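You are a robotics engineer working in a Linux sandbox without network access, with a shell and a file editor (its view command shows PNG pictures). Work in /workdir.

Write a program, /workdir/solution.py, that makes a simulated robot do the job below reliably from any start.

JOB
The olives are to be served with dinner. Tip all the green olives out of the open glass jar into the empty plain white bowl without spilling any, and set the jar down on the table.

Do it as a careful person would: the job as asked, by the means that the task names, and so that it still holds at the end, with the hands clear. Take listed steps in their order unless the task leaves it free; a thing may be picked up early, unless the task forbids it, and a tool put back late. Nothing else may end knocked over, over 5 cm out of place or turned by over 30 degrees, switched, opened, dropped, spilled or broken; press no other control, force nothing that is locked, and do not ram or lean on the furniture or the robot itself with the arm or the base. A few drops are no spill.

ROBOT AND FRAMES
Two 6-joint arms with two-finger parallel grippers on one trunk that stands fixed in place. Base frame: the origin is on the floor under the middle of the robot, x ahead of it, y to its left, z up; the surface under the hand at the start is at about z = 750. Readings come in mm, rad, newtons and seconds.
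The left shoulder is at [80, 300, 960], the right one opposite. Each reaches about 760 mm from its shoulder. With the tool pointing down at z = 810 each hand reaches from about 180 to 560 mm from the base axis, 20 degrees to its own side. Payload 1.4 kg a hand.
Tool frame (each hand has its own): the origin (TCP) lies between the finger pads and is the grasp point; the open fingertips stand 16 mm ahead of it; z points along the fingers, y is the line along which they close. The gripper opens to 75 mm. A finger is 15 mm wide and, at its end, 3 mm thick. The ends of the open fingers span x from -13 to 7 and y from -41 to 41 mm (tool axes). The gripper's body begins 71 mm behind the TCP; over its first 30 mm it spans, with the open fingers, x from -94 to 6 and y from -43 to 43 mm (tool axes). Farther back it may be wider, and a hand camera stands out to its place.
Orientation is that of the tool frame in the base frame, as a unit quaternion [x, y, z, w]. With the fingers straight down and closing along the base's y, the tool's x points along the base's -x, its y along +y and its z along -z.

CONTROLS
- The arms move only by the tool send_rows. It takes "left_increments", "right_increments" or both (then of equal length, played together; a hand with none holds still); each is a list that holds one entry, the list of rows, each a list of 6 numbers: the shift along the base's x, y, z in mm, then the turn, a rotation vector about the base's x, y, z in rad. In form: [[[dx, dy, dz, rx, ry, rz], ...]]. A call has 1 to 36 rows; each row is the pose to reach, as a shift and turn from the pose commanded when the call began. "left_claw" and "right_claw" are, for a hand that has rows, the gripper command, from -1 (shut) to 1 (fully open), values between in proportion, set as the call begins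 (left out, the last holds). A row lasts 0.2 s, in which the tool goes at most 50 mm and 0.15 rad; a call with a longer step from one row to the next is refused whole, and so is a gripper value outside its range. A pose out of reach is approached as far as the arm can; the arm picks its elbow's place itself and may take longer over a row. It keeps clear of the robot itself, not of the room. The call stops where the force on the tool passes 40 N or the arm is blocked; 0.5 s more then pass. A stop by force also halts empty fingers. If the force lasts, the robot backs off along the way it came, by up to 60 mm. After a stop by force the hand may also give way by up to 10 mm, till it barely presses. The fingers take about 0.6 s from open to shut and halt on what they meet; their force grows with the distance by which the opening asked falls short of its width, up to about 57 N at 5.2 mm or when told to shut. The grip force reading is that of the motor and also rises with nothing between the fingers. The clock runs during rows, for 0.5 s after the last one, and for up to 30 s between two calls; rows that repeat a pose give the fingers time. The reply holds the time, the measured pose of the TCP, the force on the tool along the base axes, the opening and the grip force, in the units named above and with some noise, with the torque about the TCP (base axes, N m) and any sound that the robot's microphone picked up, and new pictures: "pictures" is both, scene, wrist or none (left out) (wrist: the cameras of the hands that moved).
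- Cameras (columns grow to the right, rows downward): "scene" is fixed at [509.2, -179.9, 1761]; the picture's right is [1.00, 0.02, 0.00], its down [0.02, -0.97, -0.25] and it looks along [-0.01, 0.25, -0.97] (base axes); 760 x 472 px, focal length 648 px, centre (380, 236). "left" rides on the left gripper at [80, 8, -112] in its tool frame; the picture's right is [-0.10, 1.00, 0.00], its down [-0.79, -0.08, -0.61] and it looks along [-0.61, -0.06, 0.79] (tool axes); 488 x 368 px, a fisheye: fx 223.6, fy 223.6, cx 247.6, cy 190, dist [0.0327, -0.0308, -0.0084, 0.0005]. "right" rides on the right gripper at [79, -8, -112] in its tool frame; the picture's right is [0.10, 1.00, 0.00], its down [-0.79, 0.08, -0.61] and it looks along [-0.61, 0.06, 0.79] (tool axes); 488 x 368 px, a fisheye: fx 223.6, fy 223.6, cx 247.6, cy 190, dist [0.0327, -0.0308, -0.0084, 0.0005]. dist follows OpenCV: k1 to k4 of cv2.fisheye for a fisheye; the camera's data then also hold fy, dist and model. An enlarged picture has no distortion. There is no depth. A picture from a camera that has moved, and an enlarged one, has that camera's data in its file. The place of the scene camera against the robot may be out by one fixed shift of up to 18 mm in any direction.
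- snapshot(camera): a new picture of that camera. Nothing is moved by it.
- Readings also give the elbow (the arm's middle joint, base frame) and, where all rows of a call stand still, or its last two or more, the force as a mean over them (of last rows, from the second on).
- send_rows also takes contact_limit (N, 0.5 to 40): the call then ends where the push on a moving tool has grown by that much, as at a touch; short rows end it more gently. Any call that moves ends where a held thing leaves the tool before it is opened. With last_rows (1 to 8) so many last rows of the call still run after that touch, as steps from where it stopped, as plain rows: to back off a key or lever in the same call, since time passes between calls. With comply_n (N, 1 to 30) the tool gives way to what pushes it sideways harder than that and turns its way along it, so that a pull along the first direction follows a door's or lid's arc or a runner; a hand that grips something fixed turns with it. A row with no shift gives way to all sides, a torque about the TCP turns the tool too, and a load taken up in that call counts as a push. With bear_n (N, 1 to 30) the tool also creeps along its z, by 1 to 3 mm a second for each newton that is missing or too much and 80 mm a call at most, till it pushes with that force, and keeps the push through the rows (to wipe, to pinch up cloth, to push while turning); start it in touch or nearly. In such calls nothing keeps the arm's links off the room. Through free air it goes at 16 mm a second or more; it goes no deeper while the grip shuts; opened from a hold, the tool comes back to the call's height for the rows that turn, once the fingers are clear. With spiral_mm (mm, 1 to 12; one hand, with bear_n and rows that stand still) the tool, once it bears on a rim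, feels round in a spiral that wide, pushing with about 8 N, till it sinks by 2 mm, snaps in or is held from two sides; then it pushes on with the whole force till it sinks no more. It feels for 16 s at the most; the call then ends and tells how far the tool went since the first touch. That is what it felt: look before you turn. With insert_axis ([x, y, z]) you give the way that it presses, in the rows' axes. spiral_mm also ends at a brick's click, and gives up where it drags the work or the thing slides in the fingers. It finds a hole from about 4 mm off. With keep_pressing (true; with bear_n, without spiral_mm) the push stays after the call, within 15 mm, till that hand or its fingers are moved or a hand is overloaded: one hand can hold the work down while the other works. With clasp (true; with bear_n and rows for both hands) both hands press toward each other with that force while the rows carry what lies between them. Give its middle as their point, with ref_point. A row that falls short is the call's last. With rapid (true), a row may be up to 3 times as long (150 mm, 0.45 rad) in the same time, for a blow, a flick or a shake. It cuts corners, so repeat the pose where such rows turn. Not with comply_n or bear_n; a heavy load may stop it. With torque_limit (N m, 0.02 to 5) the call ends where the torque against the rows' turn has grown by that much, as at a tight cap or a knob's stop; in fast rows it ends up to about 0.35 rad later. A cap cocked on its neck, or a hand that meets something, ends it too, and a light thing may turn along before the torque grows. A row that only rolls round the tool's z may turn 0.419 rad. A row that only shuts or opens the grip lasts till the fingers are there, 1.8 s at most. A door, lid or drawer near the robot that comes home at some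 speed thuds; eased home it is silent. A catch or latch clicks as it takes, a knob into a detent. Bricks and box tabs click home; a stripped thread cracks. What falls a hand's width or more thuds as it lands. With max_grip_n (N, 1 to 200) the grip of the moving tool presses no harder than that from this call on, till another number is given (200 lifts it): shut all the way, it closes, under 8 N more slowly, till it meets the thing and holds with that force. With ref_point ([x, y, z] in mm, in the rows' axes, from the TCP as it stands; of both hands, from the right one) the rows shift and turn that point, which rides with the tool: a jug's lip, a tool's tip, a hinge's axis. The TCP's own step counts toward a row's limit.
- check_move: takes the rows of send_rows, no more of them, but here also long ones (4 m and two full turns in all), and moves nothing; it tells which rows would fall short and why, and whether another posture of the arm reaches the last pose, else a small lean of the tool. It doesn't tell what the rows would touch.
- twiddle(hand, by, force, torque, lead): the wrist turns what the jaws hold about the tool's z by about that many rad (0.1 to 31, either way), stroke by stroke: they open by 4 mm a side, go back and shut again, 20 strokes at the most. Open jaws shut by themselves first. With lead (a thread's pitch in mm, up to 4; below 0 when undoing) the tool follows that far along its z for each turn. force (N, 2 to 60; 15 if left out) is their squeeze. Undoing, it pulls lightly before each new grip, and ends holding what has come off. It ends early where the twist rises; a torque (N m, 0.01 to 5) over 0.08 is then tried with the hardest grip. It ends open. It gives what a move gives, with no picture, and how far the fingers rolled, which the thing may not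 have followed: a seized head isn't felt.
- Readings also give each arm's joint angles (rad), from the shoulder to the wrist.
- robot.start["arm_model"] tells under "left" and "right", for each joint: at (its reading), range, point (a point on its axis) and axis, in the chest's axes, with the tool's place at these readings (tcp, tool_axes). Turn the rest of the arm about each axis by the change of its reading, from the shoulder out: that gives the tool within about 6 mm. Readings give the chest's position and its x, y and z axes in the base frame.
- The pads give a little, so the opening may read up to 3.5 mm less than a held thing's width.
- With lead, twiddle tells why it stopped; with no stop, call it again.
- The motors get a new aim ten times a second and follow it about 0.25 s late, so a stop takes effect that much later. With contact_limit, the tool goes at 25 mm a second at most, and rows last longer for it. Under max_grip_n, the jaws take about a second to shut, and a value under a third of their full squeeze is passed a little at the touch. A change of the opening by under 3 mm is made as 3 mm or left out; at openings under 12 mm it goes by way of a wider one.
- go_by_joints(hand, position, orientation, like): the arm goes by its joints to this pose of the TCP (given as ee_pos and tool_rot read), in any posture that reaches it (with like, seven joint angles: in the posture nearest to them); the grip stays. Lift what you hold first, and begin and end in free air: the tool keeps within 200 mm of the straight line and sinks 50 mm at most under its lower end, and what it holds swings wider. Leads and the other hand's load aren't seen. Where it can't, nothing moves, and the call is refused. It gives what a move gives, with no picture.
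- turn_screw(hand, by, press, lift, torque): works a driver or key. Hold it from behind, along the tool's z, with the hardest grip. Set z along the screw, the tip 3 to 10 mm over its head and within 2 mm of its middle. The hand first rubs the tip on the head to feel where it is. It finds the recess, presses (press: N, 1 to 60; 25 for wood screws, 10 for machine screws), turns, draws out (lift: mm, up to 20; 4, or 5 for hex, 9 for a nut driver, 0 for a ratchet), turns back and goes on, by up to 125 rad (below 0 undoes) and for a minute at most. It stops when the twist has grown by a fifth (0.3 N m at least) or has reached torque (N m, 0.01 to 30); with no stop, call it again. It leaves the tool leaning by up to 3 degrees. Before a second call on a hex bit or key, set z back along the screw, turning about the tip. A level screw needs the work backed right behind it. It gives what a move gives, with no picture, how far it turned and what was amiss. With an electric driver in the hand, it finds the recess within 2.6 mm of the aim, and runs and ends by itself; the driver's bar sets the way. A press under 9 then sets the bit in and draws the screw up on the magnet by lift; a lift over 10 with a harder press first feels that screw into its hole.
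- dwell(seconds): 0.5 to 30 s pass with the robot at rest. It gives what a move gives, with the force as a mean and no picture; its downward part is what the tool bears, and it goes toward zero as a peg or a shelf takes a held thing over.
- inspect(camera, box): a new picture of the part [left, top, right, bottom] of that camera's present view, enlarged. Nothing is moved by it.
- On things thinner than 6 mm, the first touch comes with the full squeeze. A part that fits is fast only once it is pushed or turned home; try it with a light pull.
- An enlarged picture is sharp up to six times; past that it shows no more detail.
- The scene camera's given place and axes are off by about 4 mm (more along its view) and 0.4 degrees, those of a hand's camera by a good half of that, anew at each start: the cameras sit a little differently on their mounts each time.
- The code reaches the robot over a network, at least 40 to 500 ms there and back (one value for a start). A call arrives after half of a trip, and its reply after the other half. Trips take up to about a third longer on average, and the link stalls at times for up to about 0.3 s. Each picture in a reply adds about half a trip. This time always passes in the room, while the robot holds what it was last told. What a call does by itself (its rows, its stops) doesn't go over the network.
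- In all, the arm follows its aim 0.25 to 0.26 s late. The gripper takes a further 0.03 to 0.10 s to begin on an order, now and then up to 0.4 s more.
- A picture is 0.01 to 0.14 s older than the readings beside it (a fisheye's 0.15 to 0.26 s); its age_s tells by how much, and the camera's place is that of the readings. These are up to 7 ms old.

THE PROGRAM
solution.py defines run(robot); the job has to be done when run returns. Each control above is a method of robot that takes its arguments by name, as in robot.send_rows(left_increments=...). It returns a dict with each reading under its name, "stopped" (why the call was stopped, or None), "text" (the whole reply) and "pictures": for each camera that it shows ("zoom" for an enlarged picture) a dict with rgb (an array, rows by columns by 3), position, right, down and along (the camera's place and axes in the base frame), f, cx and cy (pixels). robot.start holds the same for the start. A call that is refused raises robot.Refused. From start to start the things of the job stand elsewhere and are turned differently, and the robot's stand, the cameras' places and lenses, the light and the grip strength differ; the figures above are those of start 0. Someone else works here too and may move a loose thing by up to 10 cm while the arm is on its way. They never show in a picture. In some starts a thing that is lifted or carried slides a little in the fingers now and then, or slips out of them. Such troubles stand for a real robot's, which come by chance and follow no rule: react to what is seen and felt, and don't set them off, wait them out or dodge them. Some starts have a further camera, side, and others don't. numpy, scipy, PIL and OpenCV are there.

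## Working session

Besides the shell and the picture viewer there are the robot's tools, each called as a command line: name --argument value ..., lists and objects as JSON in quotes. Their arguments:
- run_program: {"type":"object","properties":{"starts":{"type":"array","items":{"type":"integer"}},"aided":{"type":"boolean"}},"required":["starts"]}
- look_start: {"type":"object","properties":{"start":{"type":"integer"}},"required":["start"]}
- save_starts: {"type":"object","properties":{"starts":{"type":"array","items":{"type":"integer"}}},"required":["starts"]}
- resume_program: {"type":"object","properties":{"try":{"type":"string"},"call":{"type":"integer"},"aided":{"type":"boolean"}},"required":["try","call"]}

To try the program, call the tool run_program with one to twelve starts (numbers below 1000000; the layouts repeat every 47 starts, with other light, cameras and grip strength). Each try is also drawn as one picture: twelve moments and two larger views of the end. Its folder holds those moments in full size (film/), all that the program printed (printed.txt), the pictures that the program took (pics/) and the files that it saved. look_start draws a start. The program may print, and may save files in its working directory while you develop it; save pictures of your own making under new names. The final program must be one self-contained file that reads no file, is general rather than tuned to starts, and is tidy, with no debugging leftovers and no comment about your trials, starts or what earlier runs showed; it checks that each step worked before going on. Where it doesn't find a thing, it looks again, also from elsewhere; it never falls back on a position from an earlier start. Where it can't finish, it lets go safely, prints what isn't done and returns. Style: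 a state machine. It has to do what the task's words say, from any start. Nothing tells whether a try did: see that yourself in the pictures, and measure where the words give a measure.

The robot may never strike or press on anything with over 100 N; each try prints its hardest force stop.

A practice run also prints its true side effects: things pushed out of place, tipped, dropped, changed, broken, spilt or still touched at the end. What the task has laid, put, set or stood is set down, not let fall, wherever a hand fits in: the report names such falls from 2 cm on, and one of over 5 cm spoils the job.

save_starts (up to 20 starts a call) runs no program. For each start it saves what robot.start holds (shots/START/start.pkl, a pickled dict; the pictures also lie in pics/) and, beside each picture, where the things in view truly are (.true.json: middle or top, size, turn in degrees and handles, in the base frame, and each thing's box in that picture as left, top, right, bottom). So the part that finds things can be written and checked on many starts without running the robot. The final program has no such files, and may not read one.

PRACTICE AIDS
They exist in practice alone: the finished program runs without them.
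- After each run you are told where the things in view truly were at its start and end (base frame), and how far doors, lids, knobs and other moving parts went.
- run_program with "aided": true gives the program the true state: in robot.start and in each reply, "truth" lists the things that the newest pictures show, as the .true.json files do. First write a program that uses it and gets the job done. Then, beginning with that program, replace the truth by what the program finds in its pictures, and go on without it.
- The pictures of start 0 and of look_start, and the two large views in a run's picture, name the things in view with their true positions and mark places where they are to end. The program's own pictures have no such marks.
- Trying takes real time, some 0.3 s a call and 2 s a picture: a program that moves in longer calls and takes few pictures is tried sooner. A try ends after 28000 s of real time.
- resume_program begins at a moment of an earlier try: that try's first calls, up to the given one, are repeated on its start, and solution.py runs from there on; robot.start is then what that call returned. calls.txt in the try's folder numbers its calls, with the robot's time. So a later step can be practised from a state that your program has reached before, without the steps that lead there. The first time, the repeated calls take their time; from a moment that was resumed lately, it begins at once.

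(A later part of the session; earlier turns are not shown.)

```bash
cd /workdir && cat src/40_fit.py src/50_arm.py
```

```text
# ---------------------------------------------------------------- close looks with a hand's camera

# From (height, radius) to (height, radius), with the number of points and their weight.
JAR_FLANKS = (((10, 41.6), (94, 41.6), 28, 1.0), ((100, 40.3), (111, 33.6), 6, 1.5),
              ((119, 31.9), (131, 32.2), 5, 1.0), ((60, 45.5), (94, 45.5), 8, -0.7),
              ((118, 37.5), (131, 36.5), 4, -1.0))
# Edges of an open finger, in the tool's axes.
FINGER_EDGES = (((2, 37.4, 16), (-4, 37.4, 16)), ((-7, 37.5, 14), (-16, 37.5, 5)),
                ((6.5, 40.6, 12), (6.5, 43.4, -5)), ((5.7, 38.6, 16), (5.7, 40.2, 16)))


def rim_darkness(view, grey, mouths, axis):
    """From -1 to 1: how clearly the rim shows as a dark band, for each of the mouths."""
    outward = spokes(64, axis)
    points = mouths[..., None, :] + MOUTH_RADIUS * outward - 1.2 * axis
    pixels = view.project(points)
    way = unit(np.roll(pixels, 1, axis=-2) - np.roll(pixels, -1, axis=-2))
    millimetre = view.focal[0] / np.linalg.norm(points - view.place, axis=-1, keepdims=True)
    aside = 2.4 * millimetre * way[..., ::-1] * [1, -1]
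    band = sample(grey, pixels)
    steps = [np.tanh((sample(grey, pixels + sign * aside) - band) / 0.2) for sign in (1, -1)]
    return np.mean((0.25 * (steps[0] + steps[1]) + 0.5 * np.minimum(*steps)) * view.shows(pixels), axis=-1)


def fit_mouth(view, mouth, axis, reach, depth):
    """Finds the jar's rim from above, within reach across the line of sight and depth along it."""
    look = unit(mouth - view.place)
    side = unit(np.cross(axis, look))
    frame = np.array([3 * look, side, np.cross(look, side)])
    millimetre = view.focal[0] / np.linalg.norm(mouth - view.place)
    grey = view.logarithm(max(0.6 * millimetre, 0.8), 10)[..., 1].copy()
    across = np.arange(-reach, reach + 0.1, 1.0)
    mouths = mouth + lattice(np.arange(-depth, depth + 0.1, 4.0) / 3, across, across) @ frame
    found = []
    for start in mouths[np.argsort(-rim_darkness(view, grey, mouths, axis))[:6]]:
        def pose(x):
            return start + x[:3] @ frame, unit(axis + 0.03 * (x[3] * side + x[4] * np.cross(side, axis)))
        x, quality = climb(lambda x: rim_darkness(view, grey, *pose(x)) - 0.002 * x[3:] @ x[3:], 5, 0.6)
        found.append(Sighting(quality, *pose(x)))
    return better(*found)


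def jar_outline(mouth, axis, eye):
    """Points, tangents and weights of the jar's outline from the side. Edges just outside it count against it."""
    foot = mouth - JAR_HEIGHT * axis
    level = (eye - foot) @ axis
    toward = eye - foot - level * axis
    distance = np.linalg.norm(toward)
    toward = toward / distance
    side = np.cross(axis, toward)

    def curve(height, radius, angle):
        height, radius, angle = (v[:, None] for v in np.broadcast_arrays(height, radius, angle))
        return foot + height * axis + radius * (np.cos(angle) * toward + np.sin(angle) * side)

    curves = []
    for (h0, r0), (h1, r1), count, weight in JAR_FLANKS:
        height, radius = np.linspace(h0, h1, count), np.linspace(r0, r1, count)
        angle = np.arccos(np.clip((radius + (r0 - r1) / (h1 - h0) * (height - level)) / distance, -0.95, 0.95))
        curves += [(curve(height, radius, sign * angle), weight) for sign in (1, -1)]
    near = np.linspace(-1.2, 1.2, 20)
    top = near if level < JAR_HEIGHT else near + np.pi
    curves += [(curve(132.5, 31.3, top), 1.0), (curve(137.0, 32.5, top), -1.0),
               (curve(115.5, 34.0, near), 0.7), (curve(2.0, 40.5, near), 0.4)]
    return (np.vstack([points for points, _ in curves]),
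            np.vstack([unit(np.gradient(points, axis=0)) for points, _ in curves]),
            np.concatenate([np.full(len(points), weight) for points, weight in curves]))


def sweep(view, outlines, reach):
    """For each outline its best score and the shift in the picture, of up to reach pixels, that gives it."""
    gx, gy = (g[::2, ::2] for g in view.gradient(2.0))
    n = int(reach / 2)
    maps = [np.pad(edge_strength(gx, gy, -np.sin(a), np.cos(a)).astype(np.float32), 2 * n + 1)
            for a in np.arange(16) * np.pi / 16]
    found = []
    for points, tangents, weights in outlines:
        pixels = view.project(points)
        way = view.project(points + 0.1 * tangents) - pixels
        slants = np.round(np.arctan2(way[:, 1], way[:, 0]) * 16 / np.pi).astype(int) % 16
        total = np.zeros((2 * n + 1, 2 * n + 1), np.float32)
        for (u, v), slant, weight in zip(np.round(pixels / 2).astype(int), slants, weights):
            if -n <= u < gx.shape[1] + n and -n <= v < gx.shape[0] + n:
                total += weight * maps[slant][v + n + 1:v + 3 * n + 2, u + n + 1:u + 3 * n + 2]
        v, u = np.unravel_index(np.argmax(total), total.shape)
        found.append((total[v, u], 2.0 * np.array([u - n, v - n])))
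    return found


def fit_jar(view, mouth, reach, depth):
    """Finds the upright jar's mouth from the side, within reach across the line of sight and depth along it."""
    eye = view.place
    look = unit(mouth - eye)
    side = unit(np.cross(UP, look))
    frame = np.array([2.5 * look, side, np.cross(look, side)])
    guesses = [(mouth + farther * look, turn(roll * look + nod * side) @ UP) for farther, roll, nod in
               lattice(np.arange(-depth, depth + 0.1, 3.5), np.linspace(-0.07, 0.07, 5), [-0.1, -0.04, 0.02])]
    swept = sweep(view, [jar_outline(*guess, eye) for guess in guesses],
                  reach * view.focal[0] / np.linalg.norm(mouth - eye))
    found = []
    for k in np.argsort([-score for score, _ in swept])[:4]:
        place, axis = guesses[k]
        middle = place - 45 * axis
        ray = np.append((view.project(middle) + swept[k][1] - view.centre) / view.focal, 1) @ view.axes
        R = turn_between(middle - eye, ray)
        place, axis = eye + R @ (place - eye), R @ axis
        for blur in (2.5, 1.3):
            def pose(x):
                return place + x[:3] @ frame, unit(axis + 0.012 * x[3] * side + 0.03 * x[4] * np.cross(side, axis))

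            def score(x):
                points, tangents, weights = jar_outline(*pose(x), eye)
                return view.edges(points, tangents, blur) @ weights / weights[weights > 0].sum()
            x, quality = climb(score, 5, blur / 2)
            place, axis = pose(x)
        found.append(Sighting(quality, place, axis))
    return better(*found)


def fit_bowl(view, near, reach):
    """Finds the middle of the bowl's rim, whose height as the hand sees it is not known beforehand."""
    across = np.arange(-reach, reach + 0.1, 5.0)
    places = at_height(near, TABLE) + lattice(across, across, np.arange(-10, 36, 5.0))
    plain = cv2.erode(view.colours()["plain"], np.ones((5, 5)))
    outward = spokes(64)

    def score(feet, blur):
        rim = view.edges(feet + BOWL_RADIUS * outward + BOWL_HEIGHT * UP, np.cross(UP, outward), blur, knee=0.01)
        return rim.mean(axis=-1) * share(view, plain, feet + disc(68, 60) + BOWL_HEIGHT * UP)
    found = []
    for start in places[np.argsort(-score(places[:, None], 2.5))[:6]]:
        x, quality = climb(lambda x: score(start + x, 1.3), 3, 2.0)
        found.append(Sighting(quality, start + x + BOWL_HEIGHT * UP))
    return better(*found)


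def fit_fingers(view, position, axes):
    """By how much, in the tool's axes, the open fingers seem shifted: the error of the camera's mount."""
    curves = [np.linspace(a, b, 6) * [1, sign, 1] for a, b in FINGER_EDGES for sign in (1, -1)]
    points = np.vstack(curves) @ axes.T + position
    tangents = np.vstack([unit(np.gradient(curve, axis=0)) for curve in curves]) @ axes.T
    look = unit(points.mean(axis=0) - view.place)
    frame = np.array([2.5 * look, axes[:, 1], np.cross(look, axes[:, 1])])
    shifts = lattice(np.arange(-2, 2.1), np.arange(-6, 6.1, 0.5), np.arange(-6, 6.1, 0.5)) @ frame
    shift = shifts[np.argmax(view.edges(points + shifts[:, None], tangents, 1.5).mean(axis=1))]
    x, quality = climb(lambda x: view.edges(points + shift + x @ frame, tangents, 1.5).mean(), 3, 0.4)
    return Sighting(quality, (shift + x @ frame) @ axes)


# ---------------------------------------------------------------- the arm

# For each joint the axis it turns about and the link that follows it.
LINKS = ((2, (20, 0, 0)), (1, (0, 0, 264)), (1, (245, 0, 60)), (1, (74, 0, 0)), (2, (0, 0, 0)), (0, (166.3, 0, -44)))
TOOL_AXES = np.array([[0.0, 0, 1], [0, 1, 0], [-1, 0, 0]])
UPPER_ARM, FOREARM, STRETCH = 264.0, np.hypot(245, 60), 505.0
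WRIST_LIMITS = np.array([1.525, 1.525, 1.91])
STIFFNESS = 1000 * np.array([80, 80, 80, 12.5, 10, 10])
PLAY = np.array([4.5, 12, 8, 9, 7, 7]) / 1000
# A posture gives the arm's heading, the reach of its wrist, the height of the TCP and the wrist's three angles.
HEADING, REACH, HEIGHT, NOD, SWING, ROLL = range(6)


def chain(start, links, angles):
    """The tool's place and axes, and the place and axis of each joint."""
    place, R, places, hinges = np.array(start, float), np.eye(3), [], []
    for (axis, link), angle in zip(links, angles):
        places.append(place)
        hinges.append(R[:, axis])
        R = R @ turn_about(axis, angle)
        place = place + R @ link
    return place, R @ TOOL_AXES, np.array(places), np.array(hinges)


def wrist_pose(wrist):
    return chain((0, 0, 0), LINKS[3:], wrist)[:2]


def changed(posture, index, value):
    posture = np.array(posture, float)
    posture[index] = value
    return posture


def raised(posture, by):
    return changed(posture, HEIGHT, posture[HEIGHT] + by)


class Arm:
    def __init__(self, base):
        self.base = np.array(base, float)

    def frames(self, joints):
        return chain(self.base, LINKS, joints)

    def pose(self, posture):
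        return self.frames(self.joints(posture))[:2]

    def wrist_height(self, posture):
        return posture[HEIGHT] - wrist_pose(posture[NOD:])[0][2] - self.base[2]

    def longest_reach(self, posture):
        return 20 + np.sqrt(max(STRETCH ** 2 - self.wrist_height(posture) ** 2, 0))

    def within(self, posture, shortest=0, longest=np.inf):
        """The posture, drawn in to what the arm can reach."""
        return changed(posture, REACH, min(max(posture[REACH], shortest), longest, self.longest_reach(posture)))

    def joints(self, posture):
        out, up = posture[REACH] - 20, self.wrist_height(posture)
        bend = np.arccos(np.clip((out ** 2 + up ** 2 - UPPER_ARM ** 2 - FOREARM ** 2)
                                 / (2 * UPPER_ARM * FOREARM), -0.9, 0.96))
        shoulder = np.arctan2(out, up) - np.arctan2(FOREARM * np.sin(bend), UPPER_ARM + FOREARM * np.cos(bend))
        elbow = bend - np.arctan2(245, 60)
        return np.array([posture[HEADING], shoulder, elbow, posture[NOD] - shoulder - elbow, *posture[SWING:]])

    def posture(self, joints):
        place, _, places, _ = self.frames(joints)
        return np.array([joints[0], apart(places[3], self.base), place[2], np.sum(joints[1:4]), *joints[4:]])

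    def placing(self, point, target, wrist):
        """The posture with these wrist angles that brings a point, given in the tool's axes, to the target."""
        place, axes = wrist_pose(wrist)
        ahead, aside, up = place + axes @ point
        x, y = target[:2] - self.base[:2]
        lead = np.arcsin(np.clip(aside / np.hypot(x, y), -1, 1))
        return np.array([np.arctan2(y, x) - lead, np.hypot(x, y) * np.cos(lead) - ahead,
                         target[2] - up + place[2], *wrist])

    def sag(self, joints, point):
        """How far each joint gives under one newton that hangs at a point in the tool's axes."""
        place, axes, places, hinges = self.frames(joints)
        return np.cross(hinges, place + axes @ point - places)[:, 2] / STIFFNESS

    def reaches(self, posture, spare=0.0):
        return (200 < posture[REACH] <= self.longest_reach(posture) - spare
                and abs(self.joints(posture)[3]) <= WRIST_LIMITS[0] - 0.08)


class Halted(Exception):
    """A move ended early, or the jar left the fingers."""


class Hand:
    """Moves one arm, aiming ahead by what its soft joints lose to the load and to friction."""

    def __init__(self, robot, side):
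        self.robot, self.side, self.reply = robot, side, robot.start
        shoulder = at_height(robot.start["arm_model"][side]["point"][0], 0)
        self.arm = Arm(robot.start["chest position"] + shoulder)
        self.outward = np.sign(shoulder[1])
        self.rest = np.array([self.outward * 35 * DEGREE, 380, TABLE + 260, 90 * DEGREE, 0, 0])
        self.aim = self.joints()
        self.start_pose, self.start_view = self.pose(), View(robot.start["pictures"][side])
        self.camera_error = np.zeros(3)
        self.load, self.load_point = 0.0, np.zeros(3)

    def pose(self):
        return (np.array(self.reply[self.side + "_ee_pos"], float),
                Rotation.from_quat(self.reply[self.side + "_tool_rot"]).as_matrix())

    def joints(self):
        q, sign = self.reply[self.side + "_joint angles"], self.outward
        return np.array([-sign * q[0], q[1], q[3] - np.pi / 2, q[4], sign * (q[5] - np.pi / 2), -sign * q[6]])

    def posture(self):
        return self.arm.posture(self.joints())

    def gap(self):
        return self.reply[self.side + "_finger_gap"]

    def holds(self):
        return 57 < self.gap() < 70 and self.reply[self.side + "_gripper_force"] > 10

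    def in_tool(self, sighting):
        place, axes = self.pose()
        return Sighting(sighting.quality, (sighting.place - place) @ axes, sighting.axis @ axes)

    def in_base(self, sighting):
        place, axes = self.pose()
        return Sighting(sighting.quality, place + axes @ sighting.place, axes @ sighting.axis)

    def look(self, centre=None, radius=0.0):
        """A picture from the hand's camera, enlarged to a ball round the centre if one is given."""
        place, axes = self.pose()
        if centre is None:
            view = View(self.robot.snapshot(camera=self.side)["pictures"][self.side])
        else:
            centre = self.start_pose[0] + self.start_pose[1] @ ((centre - place) @ axes)
            pixels = self.start_view.project(centre + radius * spokes(16, unit(centre - self.start_view.place)))
            size = np.array(self.start_view.rgb.shape[1::-1])
            low = np.clip(pixels.min(axis=0), 0, size - 60)
            box = np.r_[low, np.clip(pixels.max(axis=0), low + 60, size)].astype(int).tolist()
            view = View(self.robot.inspect(camera=self.side, box=box)["pictures"]["zoom"])
        view.place = view.place - axes @ self.camera_error
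        return view

    def row(self, first, second):
        (place, axes), (to_place, to_axes) = self.arm.frames(first)[:2], self.arm.frames(second)[:2]
        return np.r_[to_place - place, Rotation.from_matrix(to_axes @ axes.T).as_rotvec()]

    def send(self, aims, claw=None):
        """Plays joint aims as rows, splitting steps and calls that are too long."""
        steps = [self.aim]
        for aim in aims:
            aim = np.r_[aim[:3], np.clip(aim[3:], -WRIST_LIMITS, WRIST_LIMITS)]
            row = self.row(steps[-1], aim)
            count = int(max(np.linalg.norm(row[:3]) / 48, np.linalg.norm(row[3:]) / 0.144)) + 1
            steps.extend(np.linspace(steps[-1], aim, count + 1)[1:])
        orders = {} if claw is None else {self.side + "_claw": claw}
        for first in range(1, len(steps), 36):
            part = steps[first:first + 36]
            orders[self.side + "_increments"] = [[self.row(self.aim, aim).tolist() for aim in part]]
            self.reply = self.robot.send_rows(**orders)
            self.aim = part[-1]
            if self.reply["stopped"]:
                self.load *= self.holds()
                self.aim = self.joints() + self.load * self.arm.sag(self.joints(), self.load_point)
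                raise Halted(self.reply["stopped"])

    def path(self, postures, speed, spin):
        """Joint angles for each row through the postures, easing in and out; speeds are per row."""
        corners = [self.posture(), *postures]
        fine = np.vstack([corners[:1]] + [np.linspace(a, b, 9)[1:] for a, b in zip(corners, corners[1:])])
        places, axes = zip(*(self.arm.pose(posture) for posture in fine))
        turns = Rotation.from_matrix(np.array(axes))
        rows = np.r_[0, np.cumsum(1e-6 + np.maximum(np.linalg.norm(np.diff(places, axis=0), axis=1) / speed,
                                                    (turns[1:] * turns[:-1].inv()).magnitude() / spin))]
        k = np.arange(1, int(rows[-1]) + 4)
        done = np.cumsum(np.minimum(3, np.minimum(k, k[::-1])))
        postures = np.column_stack([np.interp(rows[-1] * done / done[-1], rows, column) for column in fine.T])
        return [self.arm.joints(posture) for posture in postures]

    def move(self, *postures, speed=30.0, spin=0.11, load=None, insist=False):
        """Goes through the postures, after gently taking up or giving off a load if one is named."""
        arm, joints = self.arm, self.joints()
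        sag = arm.sag(joints, self.load_point)
        slack = self.aim - joints - self.load * sag
        slack = np.clip(slack, -PLAY * (2.5 if insist else 1), PLAY * (2.5 if insist else 1))
        low, high = np.minimum(slack, -PLAY), np.maximum(slack, PLAY)
        load = self.load if load is None else load
        aims = [joints + slack + sag * part for part in np.linspace(self.load, load, int(abs(load - self.load)))]
        for after in self.path(postures, speed, spin):
            slack = np.clip(slack + PLAY * (after - joints) / 0.0015, low, high)
            joints, sag = after, arm.sag(after, self.load_point)
            aims.append(joints + slack + load * sag)
        # At rest friction may carry a part of the load, which keeps the tool near its command.
        resting = joints + load * sag - 0.5 * PLAY * np.tanh(sag * STIFFNESS / 30) if load else aims[-1]
        self.load = load
        self.send(aims + [aims[-1], resting])
        if load:
            if not self.holds():
                self.load = 0.0
                raise Halted("the jar left the fingers")
            sinking = STIFFNESS * arm.sag(joints, np.zeros(3)) @ sag
            self.load = np.clip(load + (postures[-1][HEIGHT] - self.pose()[0][2]) / sinking, 1.0, 10.0)

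    def settle(self, posture, tolerance=1.2, tries=4, speed=8.0):
        """Goes to a posture and corrects till the readings agree; tells by how much they still miss it."""
        for attempt in range(tries):
            self.move(posture, speed=speed, insist=attempt > 0)
            miss = np.abs(self.arm.pose(posture)[0] - self.pose()[0]).max()
            if miss < tolerance:
                break
        return miss

    def fingers(self, claw):
        self.send([self.aim] * 5, claw)

    def aloft(self, posture, height=260):
        return self.arm.within(changed(posture, HEIGHT, TABLE + height))

    def park(self):
        if np.linalg.norm(self.arm.pose(self.rest)[0] - self.pose()[0]) > 25:
            self.move(self.aloft(self.posture()), self.rest)

    def regain_command(self):
        """At first and after a halt the commanded pose is only known roughly; an absolute move fixes it."""
        place, axes = self.arm.frames(self.aim)[:2]
        self.reply = self.robot.go_by_joints(hand=self.side, position=place.tolist(),
                                             orientation=Rotation.from_matrix(axes).as_quat().tolist())
```

```bash
cd /workdir && cat src/60_plan.py src/70_job.py
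```

```text
# ---------------------------------------------------------------- grips, pouring postures and free spots

JAR_WEIGHT, JAR_CENTRE, THROW = 6.5, 68.0, 20.0
POUR_START, POUR_END, EMPTY_TILT = 76 * DEGREE, 158 * DEGREE, 142 * DEGREE
CAMERA_CORNERS = np.array([(105, 25, -123), (105, -25, -123)], float)

# The wrist's swing and its first and last nod in degrees. The straighter the wrist, the more the jar drags it down.
Style = namedtuple("Style", "swing nods penalty")
POURING_STYLES = (Style(65, (0, -11), 0), Style(75, (0, -8), 1), Style(80, (0, 0), 2), Style(58, (0, -9), 3),
                  Style(50, (0, -7), 7), Style(42, (0, -6), 13), Style(35, (0, -5), 19),
                  Style(-80, (0, 0), 8), Style(-82, (25, 25), 10))
OUT_OF_REACH = 65
# The wrist's angles, which of them may adapt to the jar's lean, and how the jar lies in the tool's axes.
Grip = namedtuple("Grip", "wrist free jar")


def make_grip(wrist, free, point, below_mouth):
    wrist = DEGREE * np.array(wrist, float)
    axis = unit(UP @ wrist_pose(wrist)[1] * [1, 0, 1])
    return Grip(wrist, np.array(free), Sighting(1.0, point + below_mouth * axis, axis))


POURING_GRIP = make_grip((84, -75, -96), (0, 1, 1), (-22, 0, -1), 13.0)
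FETCHING_GRIPS = [make_grip((pitch, 0, 0), (1, 0, 1), (7, 0, -5), 18.0) for pitch in (30, 25, 20, 15, 10)]


def holding(arm, grip, held, jar):
    """The posture in which the jar, lying in the tool's axes as held, has the given mouth and axis."""
    posture = arm.placing(held.place, jar.place, grip.wrist)
    for _ in range(3):
        _, axes, _, hinges = arm.frames(arm.joints(posture))
        axis = axes @ held.axis
        change = np.linalg.lstsq(np.cross(hinges[3:], axis).T * grip.free, jar.axis - axis, rcond=1e-3)[0]
        posture = arm.placing(held.place, jar.place, np.clip(posture[NOD:] + change, 0.1 - WRIST_LIMITS, np.inf))
    return posture


def can_grip(arm, grip, foot, spare):
    posture = arm.placing(grip.jar.place, at_height(foot, TABLE + JAR_HEIGHT + 5), grip.wrist)
    return arm.reaches(posture, spare) and arm.reaches(raised(posture, 30))


def pouring(arm, held, rim, style, tilt):
    """The posture that tilts the jar over the bowl. The tool rolls while level, so that the jar cannot pivot."""
    nod, swing = DEGREE * np.interp(tilt / DEGREE, (90, 150), style.nods), DEGREE * style.swing
    rolls = np.linspace(-106, 46, 39) * DEGREE
    tilts = np.array([angle_between(wrist_pose((nod, swing, roll))[1] @ held.axis, UP) for roll in rolls])
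    rising = slice(np.argmin(tilts), np.argmax(tilts) + 1)
    wrist = nod, swing, np.interp(tilt, tilts[rising], rolls[rising])
    axes = wrist_pose(wrist)[1]
    flow = unit(axes @ held.axis * [1, 1, 0]) @ axes
    lead = min(-MOUTH_RADIUS * np.cos(tilt) - THROW * np.sin(tilt), 10)
    height = np.interp(tilt / DEGREE, (76, 90, 110, 135), (98, 74, 70, 62))
    posture = arm.placing(held.place - lead * flow, rim + height * UP, wrist)
    camera_clear = rim[2] - BOWL_HEIGHT + 16 - np.min(CAMERA_CORNERS @ axes[2])
    return changed(posture, HEIGHT, max(posture[HEIGHT], camera_clear))


def choose_style(arm, held, rim):
    """The best style for pouring into this bowl, with a penalty that grows where the arm falls short."""
    def rated(style):
        postures = [pouring(arm, held, rim, style, tilt) for tilt in (POUR_START, 120 * DEGREE, POUR_END)]
        if not all(arm.reaches(arm.within(posture)) for posture in postures):
            return style._replace(penalty=np.inf)
        short = max(posture[REACH] - arm.longest_reach(posture) for posture in postures)
        return style._replace(penalty=style.penalty + max(short + 10, 0))
    return min(map(rated, POURING_STYLES), key=lambda style: style.penalty)


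def way_to_bowl(arm, held, rim, style):
    """Postures from the half tilted jar to a good view of the bowl, with the mouth kept over it if possible."""
    last = pouring(arm, held, rim, style, POUR_START)
    way = [arm.within(arm.placing(held.place, rim + 165 * UP, DEGREE * np.array([40, -75, -100])), 300, 490)]
    for swing in np.arange(-70 * DEGREE, last[SWING] - 0.3, 35 * DEGREE):
        way.append(arm.within(arm.placing(held.place, rim + 135 * UP, (0.1, swing, last[ROLL])), 345, 470))
    return way + [arm.within(arm.placing(held.place + [0, 0, 35], rim + 120 * UP, last[NOD:]), min(last[REACH], 350))]


def distance_to_line(point, starts, ends):
    way = (ends - starts)[..., :2]
    along = np.sum((point - starts)[..., :2] * way, axis=-1) / (np.sum(way ** 2, axis=-1) + 1e-9)
    return apart(point, starts[..., :2] + np.clip(along, 0, 1)[..., None] * way)


def room_for_hand(arm, grip, feet, bowl):
    """How far the bowl is from the hand when this holds a jar that stands at each of the feet."""
    outward = unit((feet - arm.base) * [1, 1, 0])
    back = np.cross(UP, outward) - 0.35 * outward if grip is POURING_GRIP else -outward
    return distance_to_line(bowl, feet + 70 * back, feet + 200 * back) - BOWL_RADIUS - 58


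def free_spot(arm, jar, bowl, lid):
    """A spot near the jar with room all round, where this arm can take it with the pouring grip."""
    spots = TABLE_PLACES[(TABLE_PLACES[:, 0] >= 445) & (np.abs(TABLE_PLACES[:, 1]) <= 320)]
    spots = spots[np.abs(apart(spots, arm.base) - 480) <= 55]
    room = np.minimum(apart(spots, bowl) - BOWL_RADIUS - JAR_RADIUS, room_for_hand(arm, POURING_GRIP, spots, bowl))
    if lid is not None:
        room = np.minimum(room, distance_to_line(lid, 0.4 * jar + 0.6 * spots, spots) - LID_RADIUS - JAR_RADIUS)
    cost = 8 * np.maximum(60 - room, 0) + apart(spots, jar) + np.abs(apart(spots, arm.base) - 495)
    return spots[np.argmin(cost)]


# ---------------------------------------------------------------- the job

class Job:
    """A state machine: each state is a method that returns the next one."""
    MOST_VISITS = 9

    def __init__(self, robot):
        self.robot = robot
        self.hands = [Hand(robot, "left"), Hand(robot, "right")]
        self.hand = self.pourer = self.hands[0]
        self.jar = self.bowl = self.lid = self.spot = None  # places on the table
        self.grip = self.seen = self.held = None            # the grip in use; the jar as it stood, and in the hand
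        self.rim = self.style = None                        # the bowl as the pouring hand sees it
        self.way = []
        self.grip_higher = 0.0
        self.begun = self.poured = self.served = self.standing = False

    def run(self):
        state, visits = self.prepare, Counter()
        while state:
            visits[state] += 1
            if visits[state] > self.MOST_VISITS:
                print(f"Giving up: too many attempts to {state.__name__}.")
                state = self.give_up
            try:
                state = state()
            except (Halted, self.robot.Refused) as trouble:
                print(f"Trouble in '{state.__name__}': {trouble}")
                state = self.recover

    # ---- looking

    def fixed_views(self):
        for camera in ("scene", "side"):
            if camera in self.robot.start["pictures"]:
                yield View(self.robot.snapshot(camera=camera)["pictures"][camera])

    def all_views(self):
        yield from self.fixed_views()
        for hand in self.hands:
            for inward in (0.4, 0.8):
                hand.move(np.array([-hand.outward * inward, 350, TABLE + 300, 75 * DEGREE, 0, 0]))
                yield hand.look()
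            hand.park()

    def glance(self):
        """Notes where the bowl and the lid are now, if the scene camera sees them well."""
        view = next(self.fixed_views())
        colours = view.colours()
        bowl, lid = find_bowl(view, colours, places_near(self.bowl, 140)), find_lid(view, colours)
        if bowl.quality > 0.55:
            self.bowl = bowl.place
        if lid.quality > 0.5:
            self.lid = lid.place

    def locate(self, guess, reach):
        """The jar's mouth as the working hand sees it, or None."""
        if self.grip is not POURING_GRIP:
            seen = fit_jar(self.hand.look(guess.place - 45 * UP, 70 + reach), guess.place, reach, reach)
            return seen if seen.quality > 0.17 else None
        view, mouth = self.hand.look(guess.place, 45 + 1.5 * reach), guess.place
        if reach > 16:
            mouth = at_height(find_jar(view, view.colours(), places_near(mouth, reach + 10)).place, mouth[2])
        seen = fit_mouth(view, mouth, guess.axis, min(reach, 16), min(2 * reach, 24))
        return seen if seen.quality > 0.28 else None

    def check_hold(self):
        """Looks how the jar lies in the fingers, and tells by how much it has pivoted from the planned grip."""
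        seen = self.locate(self.hand.in_base(self.held), 8)
        if seen:
            self.held = self.hand.in_tool(seen)
        self.hand.load_point = self.held.place - JAR_CENTRE * self.held.axis
        return angle_between(self.held.axis, self.grip.jar.axis)

    # ---- states

    def prepare(self):
        for hand in self.hands:
            fingers = fit_fingers(hand.look(hand.pose()[0], 70), *hand.pose())
            if fingers.quality > 0.25:
                hand.camera_error = fingers.place
            hand.park()
            hand.regain_command()
        return self.survey

    def survey(self):
        jar = bowl = lid = Sighting(0.0, None)
        places = TABLE_PLACES
        if self.begun:
            bowl, places = Sighting(0.55, self.bowl), places[apart(places, self.bowl) > 100]
        for view in self.all_views():
            colours = view.colours()
            jar = better(jar, find_jar(view, colours, places))
            bowl, lid = better(bowl, find_bowl(view, colours)), better(lid, find_lid(view, colours))
            if min(jar.quality, bowl.quality) > 0.45:
                break
        for hand in self.hands:
            hand.park()
        if jar.quality < 0.27 or bowl.quality < 0.4:
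            print("The jar or the bowl is not in sight; looking again.")
            return self.survey
        self.jar, self.bowl, self.lid = jar.place, bowl.place, lid.place if lid.quality > 0.35 else None
        return self.plan

    def plan(self):
        def trouble(hand):
            style = choose_style(hand.arm, POURING_GRIP.jar, self.bowl + BOWL_HEIGHT * UP)
            return style.penalty + (0 if ready(hand) else 4 + 0.04 * abs(apart(self.jar, hand.arm.base) - 500))

        def ready(hand):
            return (can_grip(hand.arm, POURING_GRIP, self.jar, 5)
                    and room_for_hand(hand.arm, POURING_GRIP, self.jar, self.bowl) > 15)

        self.pourer = min(self.hands, key=trouble)
        if trouble(self.pourer) > OUT_OF_REACH + 15:
            print("The bowl is out of reach.")
            return self.give_up
        if ready(self.pourer):
            self.hand, self.grip = self.pourer, POURING_GRIP
            return self.approach
        for hand in sorted(self.hands, key=lambda hand: apart(self.jar, hand.arm.base)):
            for grip in FETCHING_GRIPS:
                if can_grip(hand.arm, grip, self.jar, -20 if grip is FETCHING_GRIPS[-1] else 8) \
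                        and room_for_hand(hand.arm, grip, self.jar, self.bowl) > 0:
                    self.hand, self.grip = hand, grip
                    return self.approach
        print("The jar is out of reach.")
        return self.give_up

    def approach(self):
        hand, arm, grip = self.hand, self.hand.arm, self.grip
        for other in self.hands:
            if other is not hand:
                other.park()
        guess = Sighting(0.0, self.jar + (JAR_HEIGHT + 6) * UP)
        ahead = unit(UP - grip.jar.axis[2] * grip.jar.axis)
        hover = arm.within(arm.placing(grip.jar.place + 80 * ahead - 55 * grip.jar.axis, guess.place, grip.wrist))
        hand.move(hand.aloft(hand.posture()), hand.aloft(hover), hover)
        self.seen = self.locate(guess, 40)
        if not self.seen:
            print("The jar is not where it was; looking again.")
            hand.park()
            return self.survey
        self.jar = at_height(self.seen.place, TABLE)
        self.glance()
        if can_grip(arm, grip, self.jar, -3) and room_for_hand(arm, grip, self.jar, self.bowl) > 0:
            return self.grasp
        return self.plan

    def grasp(self):
        hand, grip = self.hand, self.grip

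        def target(above=0.0):
            return raised(holding(hand.arm, grip, grip.jar, self.seen), above + self.grip_higher)

        hand.settle(target(32), tolerance=4, speed=20)
        self.seen = self.locate(self.seen, 14)
        if not self.seen:
            raise Halted("the jar is no longer under the fingers")
        hand.settle(target(22), tolerance=2)
        for _ in range(3):
            hand.settle(target(), tries=3, speed=5)
            self.seen = self.locate(self.seen, 7) or self.seen
            miss = np.abs(hand.in_tool(self.seen).place - grip.jar.place + self.grip_higher * grip.jar.axis)
            if np.all(miss < (1.5, 2.5, 4)):
                break
        if miss.max() > 8:
            raise Halted("the fingers do not get round the neck")
        hand.fingers(-1)
        if not hand.holds():
            raise Halted("the fingers closed on nothing")
        self.held = hand.in_tool(self.seen)
        self.check_hold()
        if grip is POURING_GRIP and hand.gap() > 64.1 and self.grip_higher < 3.5:
            hand.fingers(1)
            self.seen = self.locate(self.seen, 8) or self.seen
            self.grip_higher += 2.0
            return self.grasp
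        self.grip_higher, self.spot = 0.0, at_height(self.seen.place, TABLE)
        return self.lift if grip is POURING_GRIP else self.fetch

    def fetch(self):
        hand = self.hand
        spot = free_spot(self.pourer.arm, self.jar, self.bowl, self.lid)
        over_lid = self.lid is not None and distance_to_line(self.lid, self.jar, spot) < LID_RADIUS + JAR_RADIUS + 25
        over_bowl = distance_to_line(self.bowl, self.jar, spot) < BOWL_RADIUS + JAR_RADIUS + 20
        height = 22 + max(LID_HEIGHT * over_lid, BOWL_HEIGHT * over_bowl)
        way = [raised(self.standing_at(place), height) for place in np.linspace(self.spot, spot, 5)[1:]]
        hand.move(hand.arm.within(raised(hand.posture(), height)), *way, speed=15, load=JAR_WEIGHT)
        self.spot = spot
        return self.set_down

    def lift(self):
        self.hand.move(raised(self.hand.posture(), 20), speed=5, load=JAR_WEIGHT)
        if self.check_hold() > 12 * DEGREE:
            print("The jar hangs askew; taking it anew.")
            return self.set_down
        return self.carry

    def carry(self):
        hand = self.hand
        self.glance()
        self.rim = self.bowl + (BOWL_HEIGHT + 8) * UP
        self.style = choose_style(hand.arm, self.held, self.rim)
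        if self.style.penalty > OUT_OF_REACH:
            return self.set_down
        self.way = [hand.aloft(hand.posture(), 235), *way_to_bowl(hand.arm, self.held, self.rim, self.style)]
        hand.move(*self.way[:2], speed=15, spin=0.07)
        hand.move(*self.way[2:], spin=0.1)
        return self.aim

    def aim(self):
        hand = self.hand
        if self.check_hold() > 20 * DEGREE:
            print("The jar has turned in the fingers; taking it anew.")
            return self.bring_back
        for reach in (45, 130, 45):
            rim = fit_bowl(hand.look(), self.rim, reach)
            if rim.quality < 0.15:
                continue
            moved, self.rim = apart(rim.place, self.rim), rim.place
            if moved < 40:
                return self.pour
            hand.move(way_to_bowl(hand.arm, self.held, self.rim, self.style)[-1], speed=12)
        print("The bowl is not under the jar; looking again.")
        return self.bring_back

    def pour(self):
        hand = self.hand
        self.begun = True
        hand.move(self.tilted(POUR_START), speed=8)
        stops = DEGREE * np.array([76, 92, 106, 120, 136, POUR_END / DEGREE])
        for first, last in zip(stops, stops[1:]):
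            hand.move(*map(self.tilted, np.linspace(first, last, 3)[1:]), speed=3, spin=(last - first) / 18)
            self.check_hold()
        return self.shake_out

    def shake_out(self):
        hand = self.hand
        tilt = angle_between(hand.in_base(self.held).axis, UP)
        hand.move(*[self.tilted(tilt - 16 * DEGREE), self.tilted(POUR_END)] * 3, spin=0.09)
        self.poured = tilt > EMPTY_TILT
        if not self.poured:
            print("The jar did not tip far enough; taking it anew.")
        return self.bring_back

    def bring_back(self):
        hand = self.hand
        tilt = angle_between(hand.in_base(self.held).axis, UP)
        if tilt > POUR_START + 0.2:
            hand.move(*map(self.tilted, np.linspace(tilt, POUR_START, 7)[1:]), speed=12, spin=0.08)
        here = hand.posture()
        way = [posture for posture in self.way[:0:-1]
               if posture[SWING] < here[SWING] + 0.1 and posture[NOD] > here[NOD] - 0.2]
        if way:
            hand.move(*way, spin=0.1)
        hand.move(self.way[0], speed=20, spin=0.08)
        self.way = []
        self.glance()
        if self.lid is not None and apart(self.lid, self.spot) < LID_RADIUS + JAR_RADIUS + 5:
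            self.spot = free_spot(hand.arm, self.spot, self.bowl, self.lid)
        hand.move(hand.aloft(self.standing_at(self.spot), 235), raised(self.standing_at(self.spot), 20), speed=15)
        return self.set_down

    def set_down(self):
        hand = self.hand
        self.check_hold()
        hand.move(raised(self.standing_at(self.spot), 12), raised(self.standing_at(self.spot), -6), speed=4, spin=0.04)
        for _ in range(4):
            before = hand.posture()
            hand.move(before, load=0.0)
            if before[HEIGHT] - hand.posture()[HEIGHT] < 1.5:
                break
        hand.fingers(1)
        hand.move(hand.arm.within(raised(hand.posture(), 45)), speed=8)
        hand.park()
        return self.verify if self.poured else self.survey

    def verify(self):
        for view in self.all_views():
            colours = view.colours()
            self.served |= find_heap(view, colours, places_near(self.bowl, 40)).quality > 0.3
            places = places_near(self.spot, 120)
            self.standing |= find_jar(view, colours, places[apart(places, self.bowl) > 100]).quality > 0.27
            if self.served and self.standing:
                break
        return self.finish

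    def recover(self):
        hand = self.hand
        if hand.load:
            if not self.way:
                self.spot = at_height(hand.in_base(self.held).place, TABLE)
            return self.bring_back if self.way else self.set_down
        if hand.holds():
            hand.fingers(1)
        hand.move(hand.aloft(hand.posture()), speed=12)
        hand.fingers(1)
        for hand in self.hands:
            hand.park()
            hand.regain_command()
        self.way, self.grip_higher = [], 0.0
        return self.verify if self.poured else self.survey

    def give_up(self):
        for step in (self.bring_back, self.set_down, self.set_down):
            try:
                if self.hand.load and (self.way or step != self.bring_back):
                    step()
            except (Halted, self.robot.Refused) as trouble:
                print(f"Trouble while putting the jar back: {trouble}")
        return self.finish

    def finish(self):
        for hand in self.hands:
            try:
                if hand.gap() < 70:
                    hand.fingers(1)
                hand.load = 0.0
                hand.park()
            except (Halted, self.robot.Refused) as trouble:
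                print(f"The {hand.side} hand is not parked: {trouble}")
        if not (self.poured and self.served):
            print("Not done: the olives are not all known to be in the bowl.")
        elif not self.standing:
            print("Not done: the jar is not seen standing on the table.")
        else:
            print("Done: the olives are in the bowl and the jar stands on the table.")

    # ---- postures with the jar in the hand

    def standing_at(self, spot):
        return holding(self.hand.arm, self.grip, self.held, self.seen._replace(place=at_height(spot, self.seen.place[2])))

    def tilted(self, tilt):
        return self.hand.arm.within(pouring(self.hand.arm, self.held, self.rim, self.style, tilt))


def run(robot):
    Job(robot).run()
```

```bash
cd /workdir && cat dev/logw.py dev/build.sh dev/x4.py dev/common.py; ls dev runs
```

```text
# ======== development logging
import time as _time, pickle as _pickle
np.set_printoptions(suppress=True, precision=1, linewidth=200)
_LOG = open("log.txt", "w")
_T = {}
_FITS = []
def _log(*a): print(*a, file=_LOG, flush=True)
def _truth():
    j, b = _T.get("jar of green olives"), _T.get("cereal bowl")
    return (f"J{j['centre']} tilt {j['tilt']} low {j['foot_top_z'][0]}" if j else "") + (f" B{b['centre']}" if b else "")
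class _Spy:
    def __init__(s, r): s.r = r; s.n = 0
    def __getattr__(s, name):
        f = getattr(s.r, name)
        if name not in ("send_rows", "snapshot", "inspect", "go_by_joints", "dwell"): return f
        def g(**k):
            r = f(**k); s.n += 1
            for t in r.get("truth") or []: _T[t["name"]] = t
            if name == "send_rows": _T["rows"] = max(len(v[0]) for a, v in k.items() if a.endswith("increments"))
            if r.get("sound"): _log("   SOUND", r["sound"])
            return r
        return g
def _wrap_state(name):
    f = getattr(Job, name)
    def g(self):
        _log(f"== {name} #{self.robot.n} {self.hand.side}", "jar", self.jar, "bowl", self.bowl, "lid", self.lid, self.style if name == "aim" else "", self.grip.wrist / DEGREE if name == "approach" else "")
        return f(self)
    g.__name__ = name
    setattr(Job, name, g)
for _n in "prepare survey plan approach grasp fetch lift carry aim pour shake_out bring_back set_down verify recover give_up finish".split():
    if hasattr(Job, _n): _wrap_state(_n)
def _wrap_fit(name):
    f = globals()[name]
    def g(view, *a, **k):
        t = _time.process_time(); r = f(view, *a, **k)
        extra = ""
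        if name in ("fit_mouth", "fit_jar"):
            h = _JOB.hand.in_tool(r)
            extra = f"off {h.place - _JOB.grip.jar.place} lean {np.cross(_JOB.grip.jar.axis, h.axis) / DEGREE} from guess {r.place - a[0]}"
        if name.startswith("fit_"):
            _FITS.append((name, _JOB.robot.n, view.place.tolist(), [np.asarray(x).tolist() for x in a], float(r.quality), r.place.tolist(), r.axis.tolist(), [x.tolist() for x in _JOB.hand.pose()]))
            open("fits.txt", "w").write(repr(_FITS))
        _log(f"   #{_JOB.robot.n} {name} q {r.quality:.2f}", r.place, r.axis[:2] / DEGREE, extra, f"{_time.process_time() - t:.1f}s", _truth())
        return r
    globals()[name] = g
for _n in "fit_mouth fit_jar fit_bowl fit_fingers find_jar find_bowl find_lid find_heap".split(): _wrap_fit(_n)
_move = Hand.move
def _m(self, *postures, **k):
    try: _move(self, *postures, **k)
    finally:
        p, R = self.pose()
        _log(f"   #{self.robot.n} move t {self.reply['clock']} n {_T.get('rows')}", p, "err", p - self.arm.pose(postures[-1])[0], "wr", self.posture()[3:] / DEGREE,
             f"sag {Rotation.from_matrix(R @ self.arm.frames(self.aim)[1].T).magnitude():.3f} W {self.load:.1f} gap {self.gap()}", _truth())
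Hand.move = _m
_fingers = Hand.fingers
def _f(self, claw):
    _fingers(self, claw); _log(f"   #{self.robot.n} fingers", claw, self.gap(), self.reply[self.side + "_gripper_force"], self.pose()[0], _truth())
Hand.fingers = _f
def run(robot):
    global _JOB
    for t in robot.start.get("truth") or []: _T[t["name"]] = t
    _JOB = Job(_Spy(robot)); _JOB.run()
#!/bin/bash
# build.sh [dev]  -> solution.py
cd /workdir
cat src/[1-9]*.py > solution.py
cp solution.py dev/sol.py
if [ -n "$1" ]; then cat dev/$1.py >> solution.py; fi
python3 -m py_compile solution.py && wc -l solution.py


np.set_printoptions(suppress=True, precision=1, linewidth=200)
def J(r): return [t for t in r['truth'] if t['name'].startswith('jar')][0]
def trial(job,s,d,w=-75,want=55,angles=(12,25,40)):
    global POURING_GRIP
    hand=job.hand;arm=hand.arm
    g=job.grip=POURING_GRIP=make_grip((84,w,-96),(0,1,1),(-s,0,21-s),d)
    T=lambda up:raised(holding(arm,g,g.jar,job.seen),up)
    hand.move(T(40),speed=15)
    job.seen=job.locate(job.seen,30) or job.seen
    job.seen=job.seen._replace(axis=unit(job.seen.axis*[1,0,1]))
    hand.settle(T(18),tolerance=2)
    ax=job.seen.axis
    job.seen=(job.locate(job.seen,8) or job.seen)._replace(axis=ax)
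    hand.settle(T(-1.5),speed=5,tries=5,tolerance=1.5)
    R=hand.pose()[1];head=np.arctan2(R[1,1],R[0,1])/DEGREE;y0=J(hand.reply)['yaw']
    hand.fingers(-1);job.held=hand.in_tool(job.seen);job.check_hold()
    m,a=job.held.place,job.held.axis
    t=(m[2]-m[0]-21)/(a[2]-a[0]);e=m-t*a
    out=['s %d d %d: s %.1f d %.1f phi %.0f yaw %d gap %.1f'%(s,d,-e[0],t,-np.arcsin(a[2])/DEGREE,(y0-head)%360,hand.gap())]
    p0=hand.posture();c=hand.in_base(job.held).place-13*UP;pt=m-13*a
    P=lambda dw,up:arm.placing(pt,c+up*UP,p0[3:]+[0,dw*DEGREE,0])
    piv=0
    try:
        hand.move(P(0,25),speed=6,load=6.5)
        for dw in angles:
            hand.move(P(dw,25),spin=0.05);hand.send([hand.aim]*(72 if dw<20 else 25))
            piv=dw-J(hand.reply)['tilt'];out.append('| %d: %d %.1f'%(dw,piv,hand.gap()))
            if piv>8:break
        hand.move(P(piv,25),spin=0.06);out.append('back %d'%J(hand.reply)['tilt'])
        R=hand.pose()[1];yaw=(J(hand.reply)['yaw']-np.arctan2(R[1,1],R[0,1])/DEGREE)
        dl=(yaw-want+3)%30-3
        if dl>13: dl=(yaw+want-120+3)%30-3
        po=hand.posture();ax=UP@R
        gg=g._replace(wrist=po[3:]+np.array([1,0,1])*min(dl,13)*DEGREE*min(3.3,-np.tan(po[4])))
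        hand.move(holding(arm,gg,Sighting(1,pt,ax),Sighting(1,job.home*[1,1,0]+(c[2]+25)*UP,UP)),spin=0.05,speed=10)
        low=J(hand.reply)['foot_top_z'][0]-750
        hand.move(raised(hand.posture(),-low-4),speed=5)
        hand.move(hand.posture(),load=0.);hand.move(hand.posture())
    except Halted as e:
        out.append(str(e)[:60]);hand.load=0
        for k in range(2):
            try: hand.move(raised(hand.posture(),20))
            except Halted: pass
        hand.regain_command()
    hand.fingers(1);hand.move(raised(hand.posture(),45),speed=8)
    print(*out)
    c=J(hand.reply)['centre'];job.seen=job.seen._replace(place=np.array([c[0]-4,c[1],job.seen.place[2]]))
    return J(hand.reply)['tilt']<5
def run(robot):
    job=Job(robot);job.prepare();job.survey();job.plan();job.approach()
    job.home=job.seen.place.copy()
    for s,w in ((2,-75),(6,-75),(9,-75),(12,-75),(15,-75),(9,-83),(12,-65)):
        for want in (60,52):
            if not trial(job,s,15 if w<-70 else 17,w,want):return
import pickle,json,glob,os,numpy as np,cv2
def load(s):
    return pickle.load(open(f'/workdir/shots/{s}/start.pkl','rb'))
def truth(s):
    T={}
    for f in sorted(glob.glob(f'/workdir/shots/{s}/pics/*.true.json')):
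        for t in json.load(open(f))['things']:
            T.setdefault(t['name'],t)
    return T
def starts(): return sorted(int(x) for x in os.listdir('/workdir/shots'))
def sheet(ims,cols,path,w=None):
    if w: ims=[cv2.resize(i,(w,int(i.shape[0]*w/i.shape[1])),interpolation=cv2.INTER_AREA) for i in ims]
    H=max(i.shape[0] for i in ims);W=max(i.shape[1] for i in ims)
    rows=(len(ims)+cols-1)//cols
    S=np.zeros((rows*H,cols*W,3),np.uint8)
    for k,i in enumerate(ims):
        S[k//cols*H:k//cols*H+i.shape[0],k%cols*W:k%cols*W+i.shape[1]]=i
    cv2.imwrite(path,S[:,:,::-1])
def pic(path):
    c=json.load(open(path+'.json'))
    c={k:(np.array(v) if isinstance(v,list) else v) for k,v in c.items()}
    c['rgb']=cv2.imread(path+'.png')[:,:,::-1].copy();return c
def project(c,P):
    d=(np.asarray(P,float)-c['position'])@np.array([c['right'],c['down'],c['along']]).T
    x,y,z=d[...,0],d[...,1],d[...,2]
    if c.get('model')=='fisheye':
        r=np.hypot(x,y)+1e-9;t=np.arctan2(r,z);k=c['dist'];t2=np.minimum(t,1.35)**2
        s=t*(1+t2*(k[0]+t2*(k[1]+t2*(k[2]+t2*k[3]))))/r
    else:
        s=1/np.maximum(z,1e-3)
        if c.get('model')=='radial':
            k=c['dist'];r2=np.minimum((x*x+y*y)*s*s,1.5);s=s*(1+r2*(k[0]+r2*(k[1]+r2*k[4])))
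    return np.stack([c['cx']+c['f']*x*s,c['cy']+c.get('fy',c['f'])*y*s],-1)
def circle(c,r,z,n=72):
    a=np.linspace(0,2*np.pi,n,endpoint=False);return np.stack([c[0]+r*np.cos(a),c[1]+r*np.sin(a),np.full(n,z)],1)
def dots(im,uv,s=1,col=(255,0,255)):
    for u in np.reshape(uv,(-1,2)):
        if np.all(np.abs(u)<1e4): cv2.circle(im,(int(round(u[0]*s)),int(round(u[1]*s))),1,col,-1)
dev:
a.py
b.py
base.py
build.sh
c.py
common.py
d.py
e.py
f.py
g.py
kin.py
lay.py
logw.py
p1.py
p2.py
p3.py
p4.py
q1.py
q2.py
q3.py
q4.py
q5.py
q6.py
servo.py
sh.py
sol.py
vis.py
x1.py
x2.py
x3.py
x4.py

runs:
004_start0
005_start0
006_start0
007_start0
007_start1
007_start2
008_start0
009_start0
010_start0
011_start0
012_start0
013_start0
014_start0
015_start0
016_start0
017_start0
018_start0
019_start2
020_start2
021_start2
022_start2
023_start2
024_start3
025_start3
026_start3
027_start3
028_start16
028_start3
029_start16
029_start3
```

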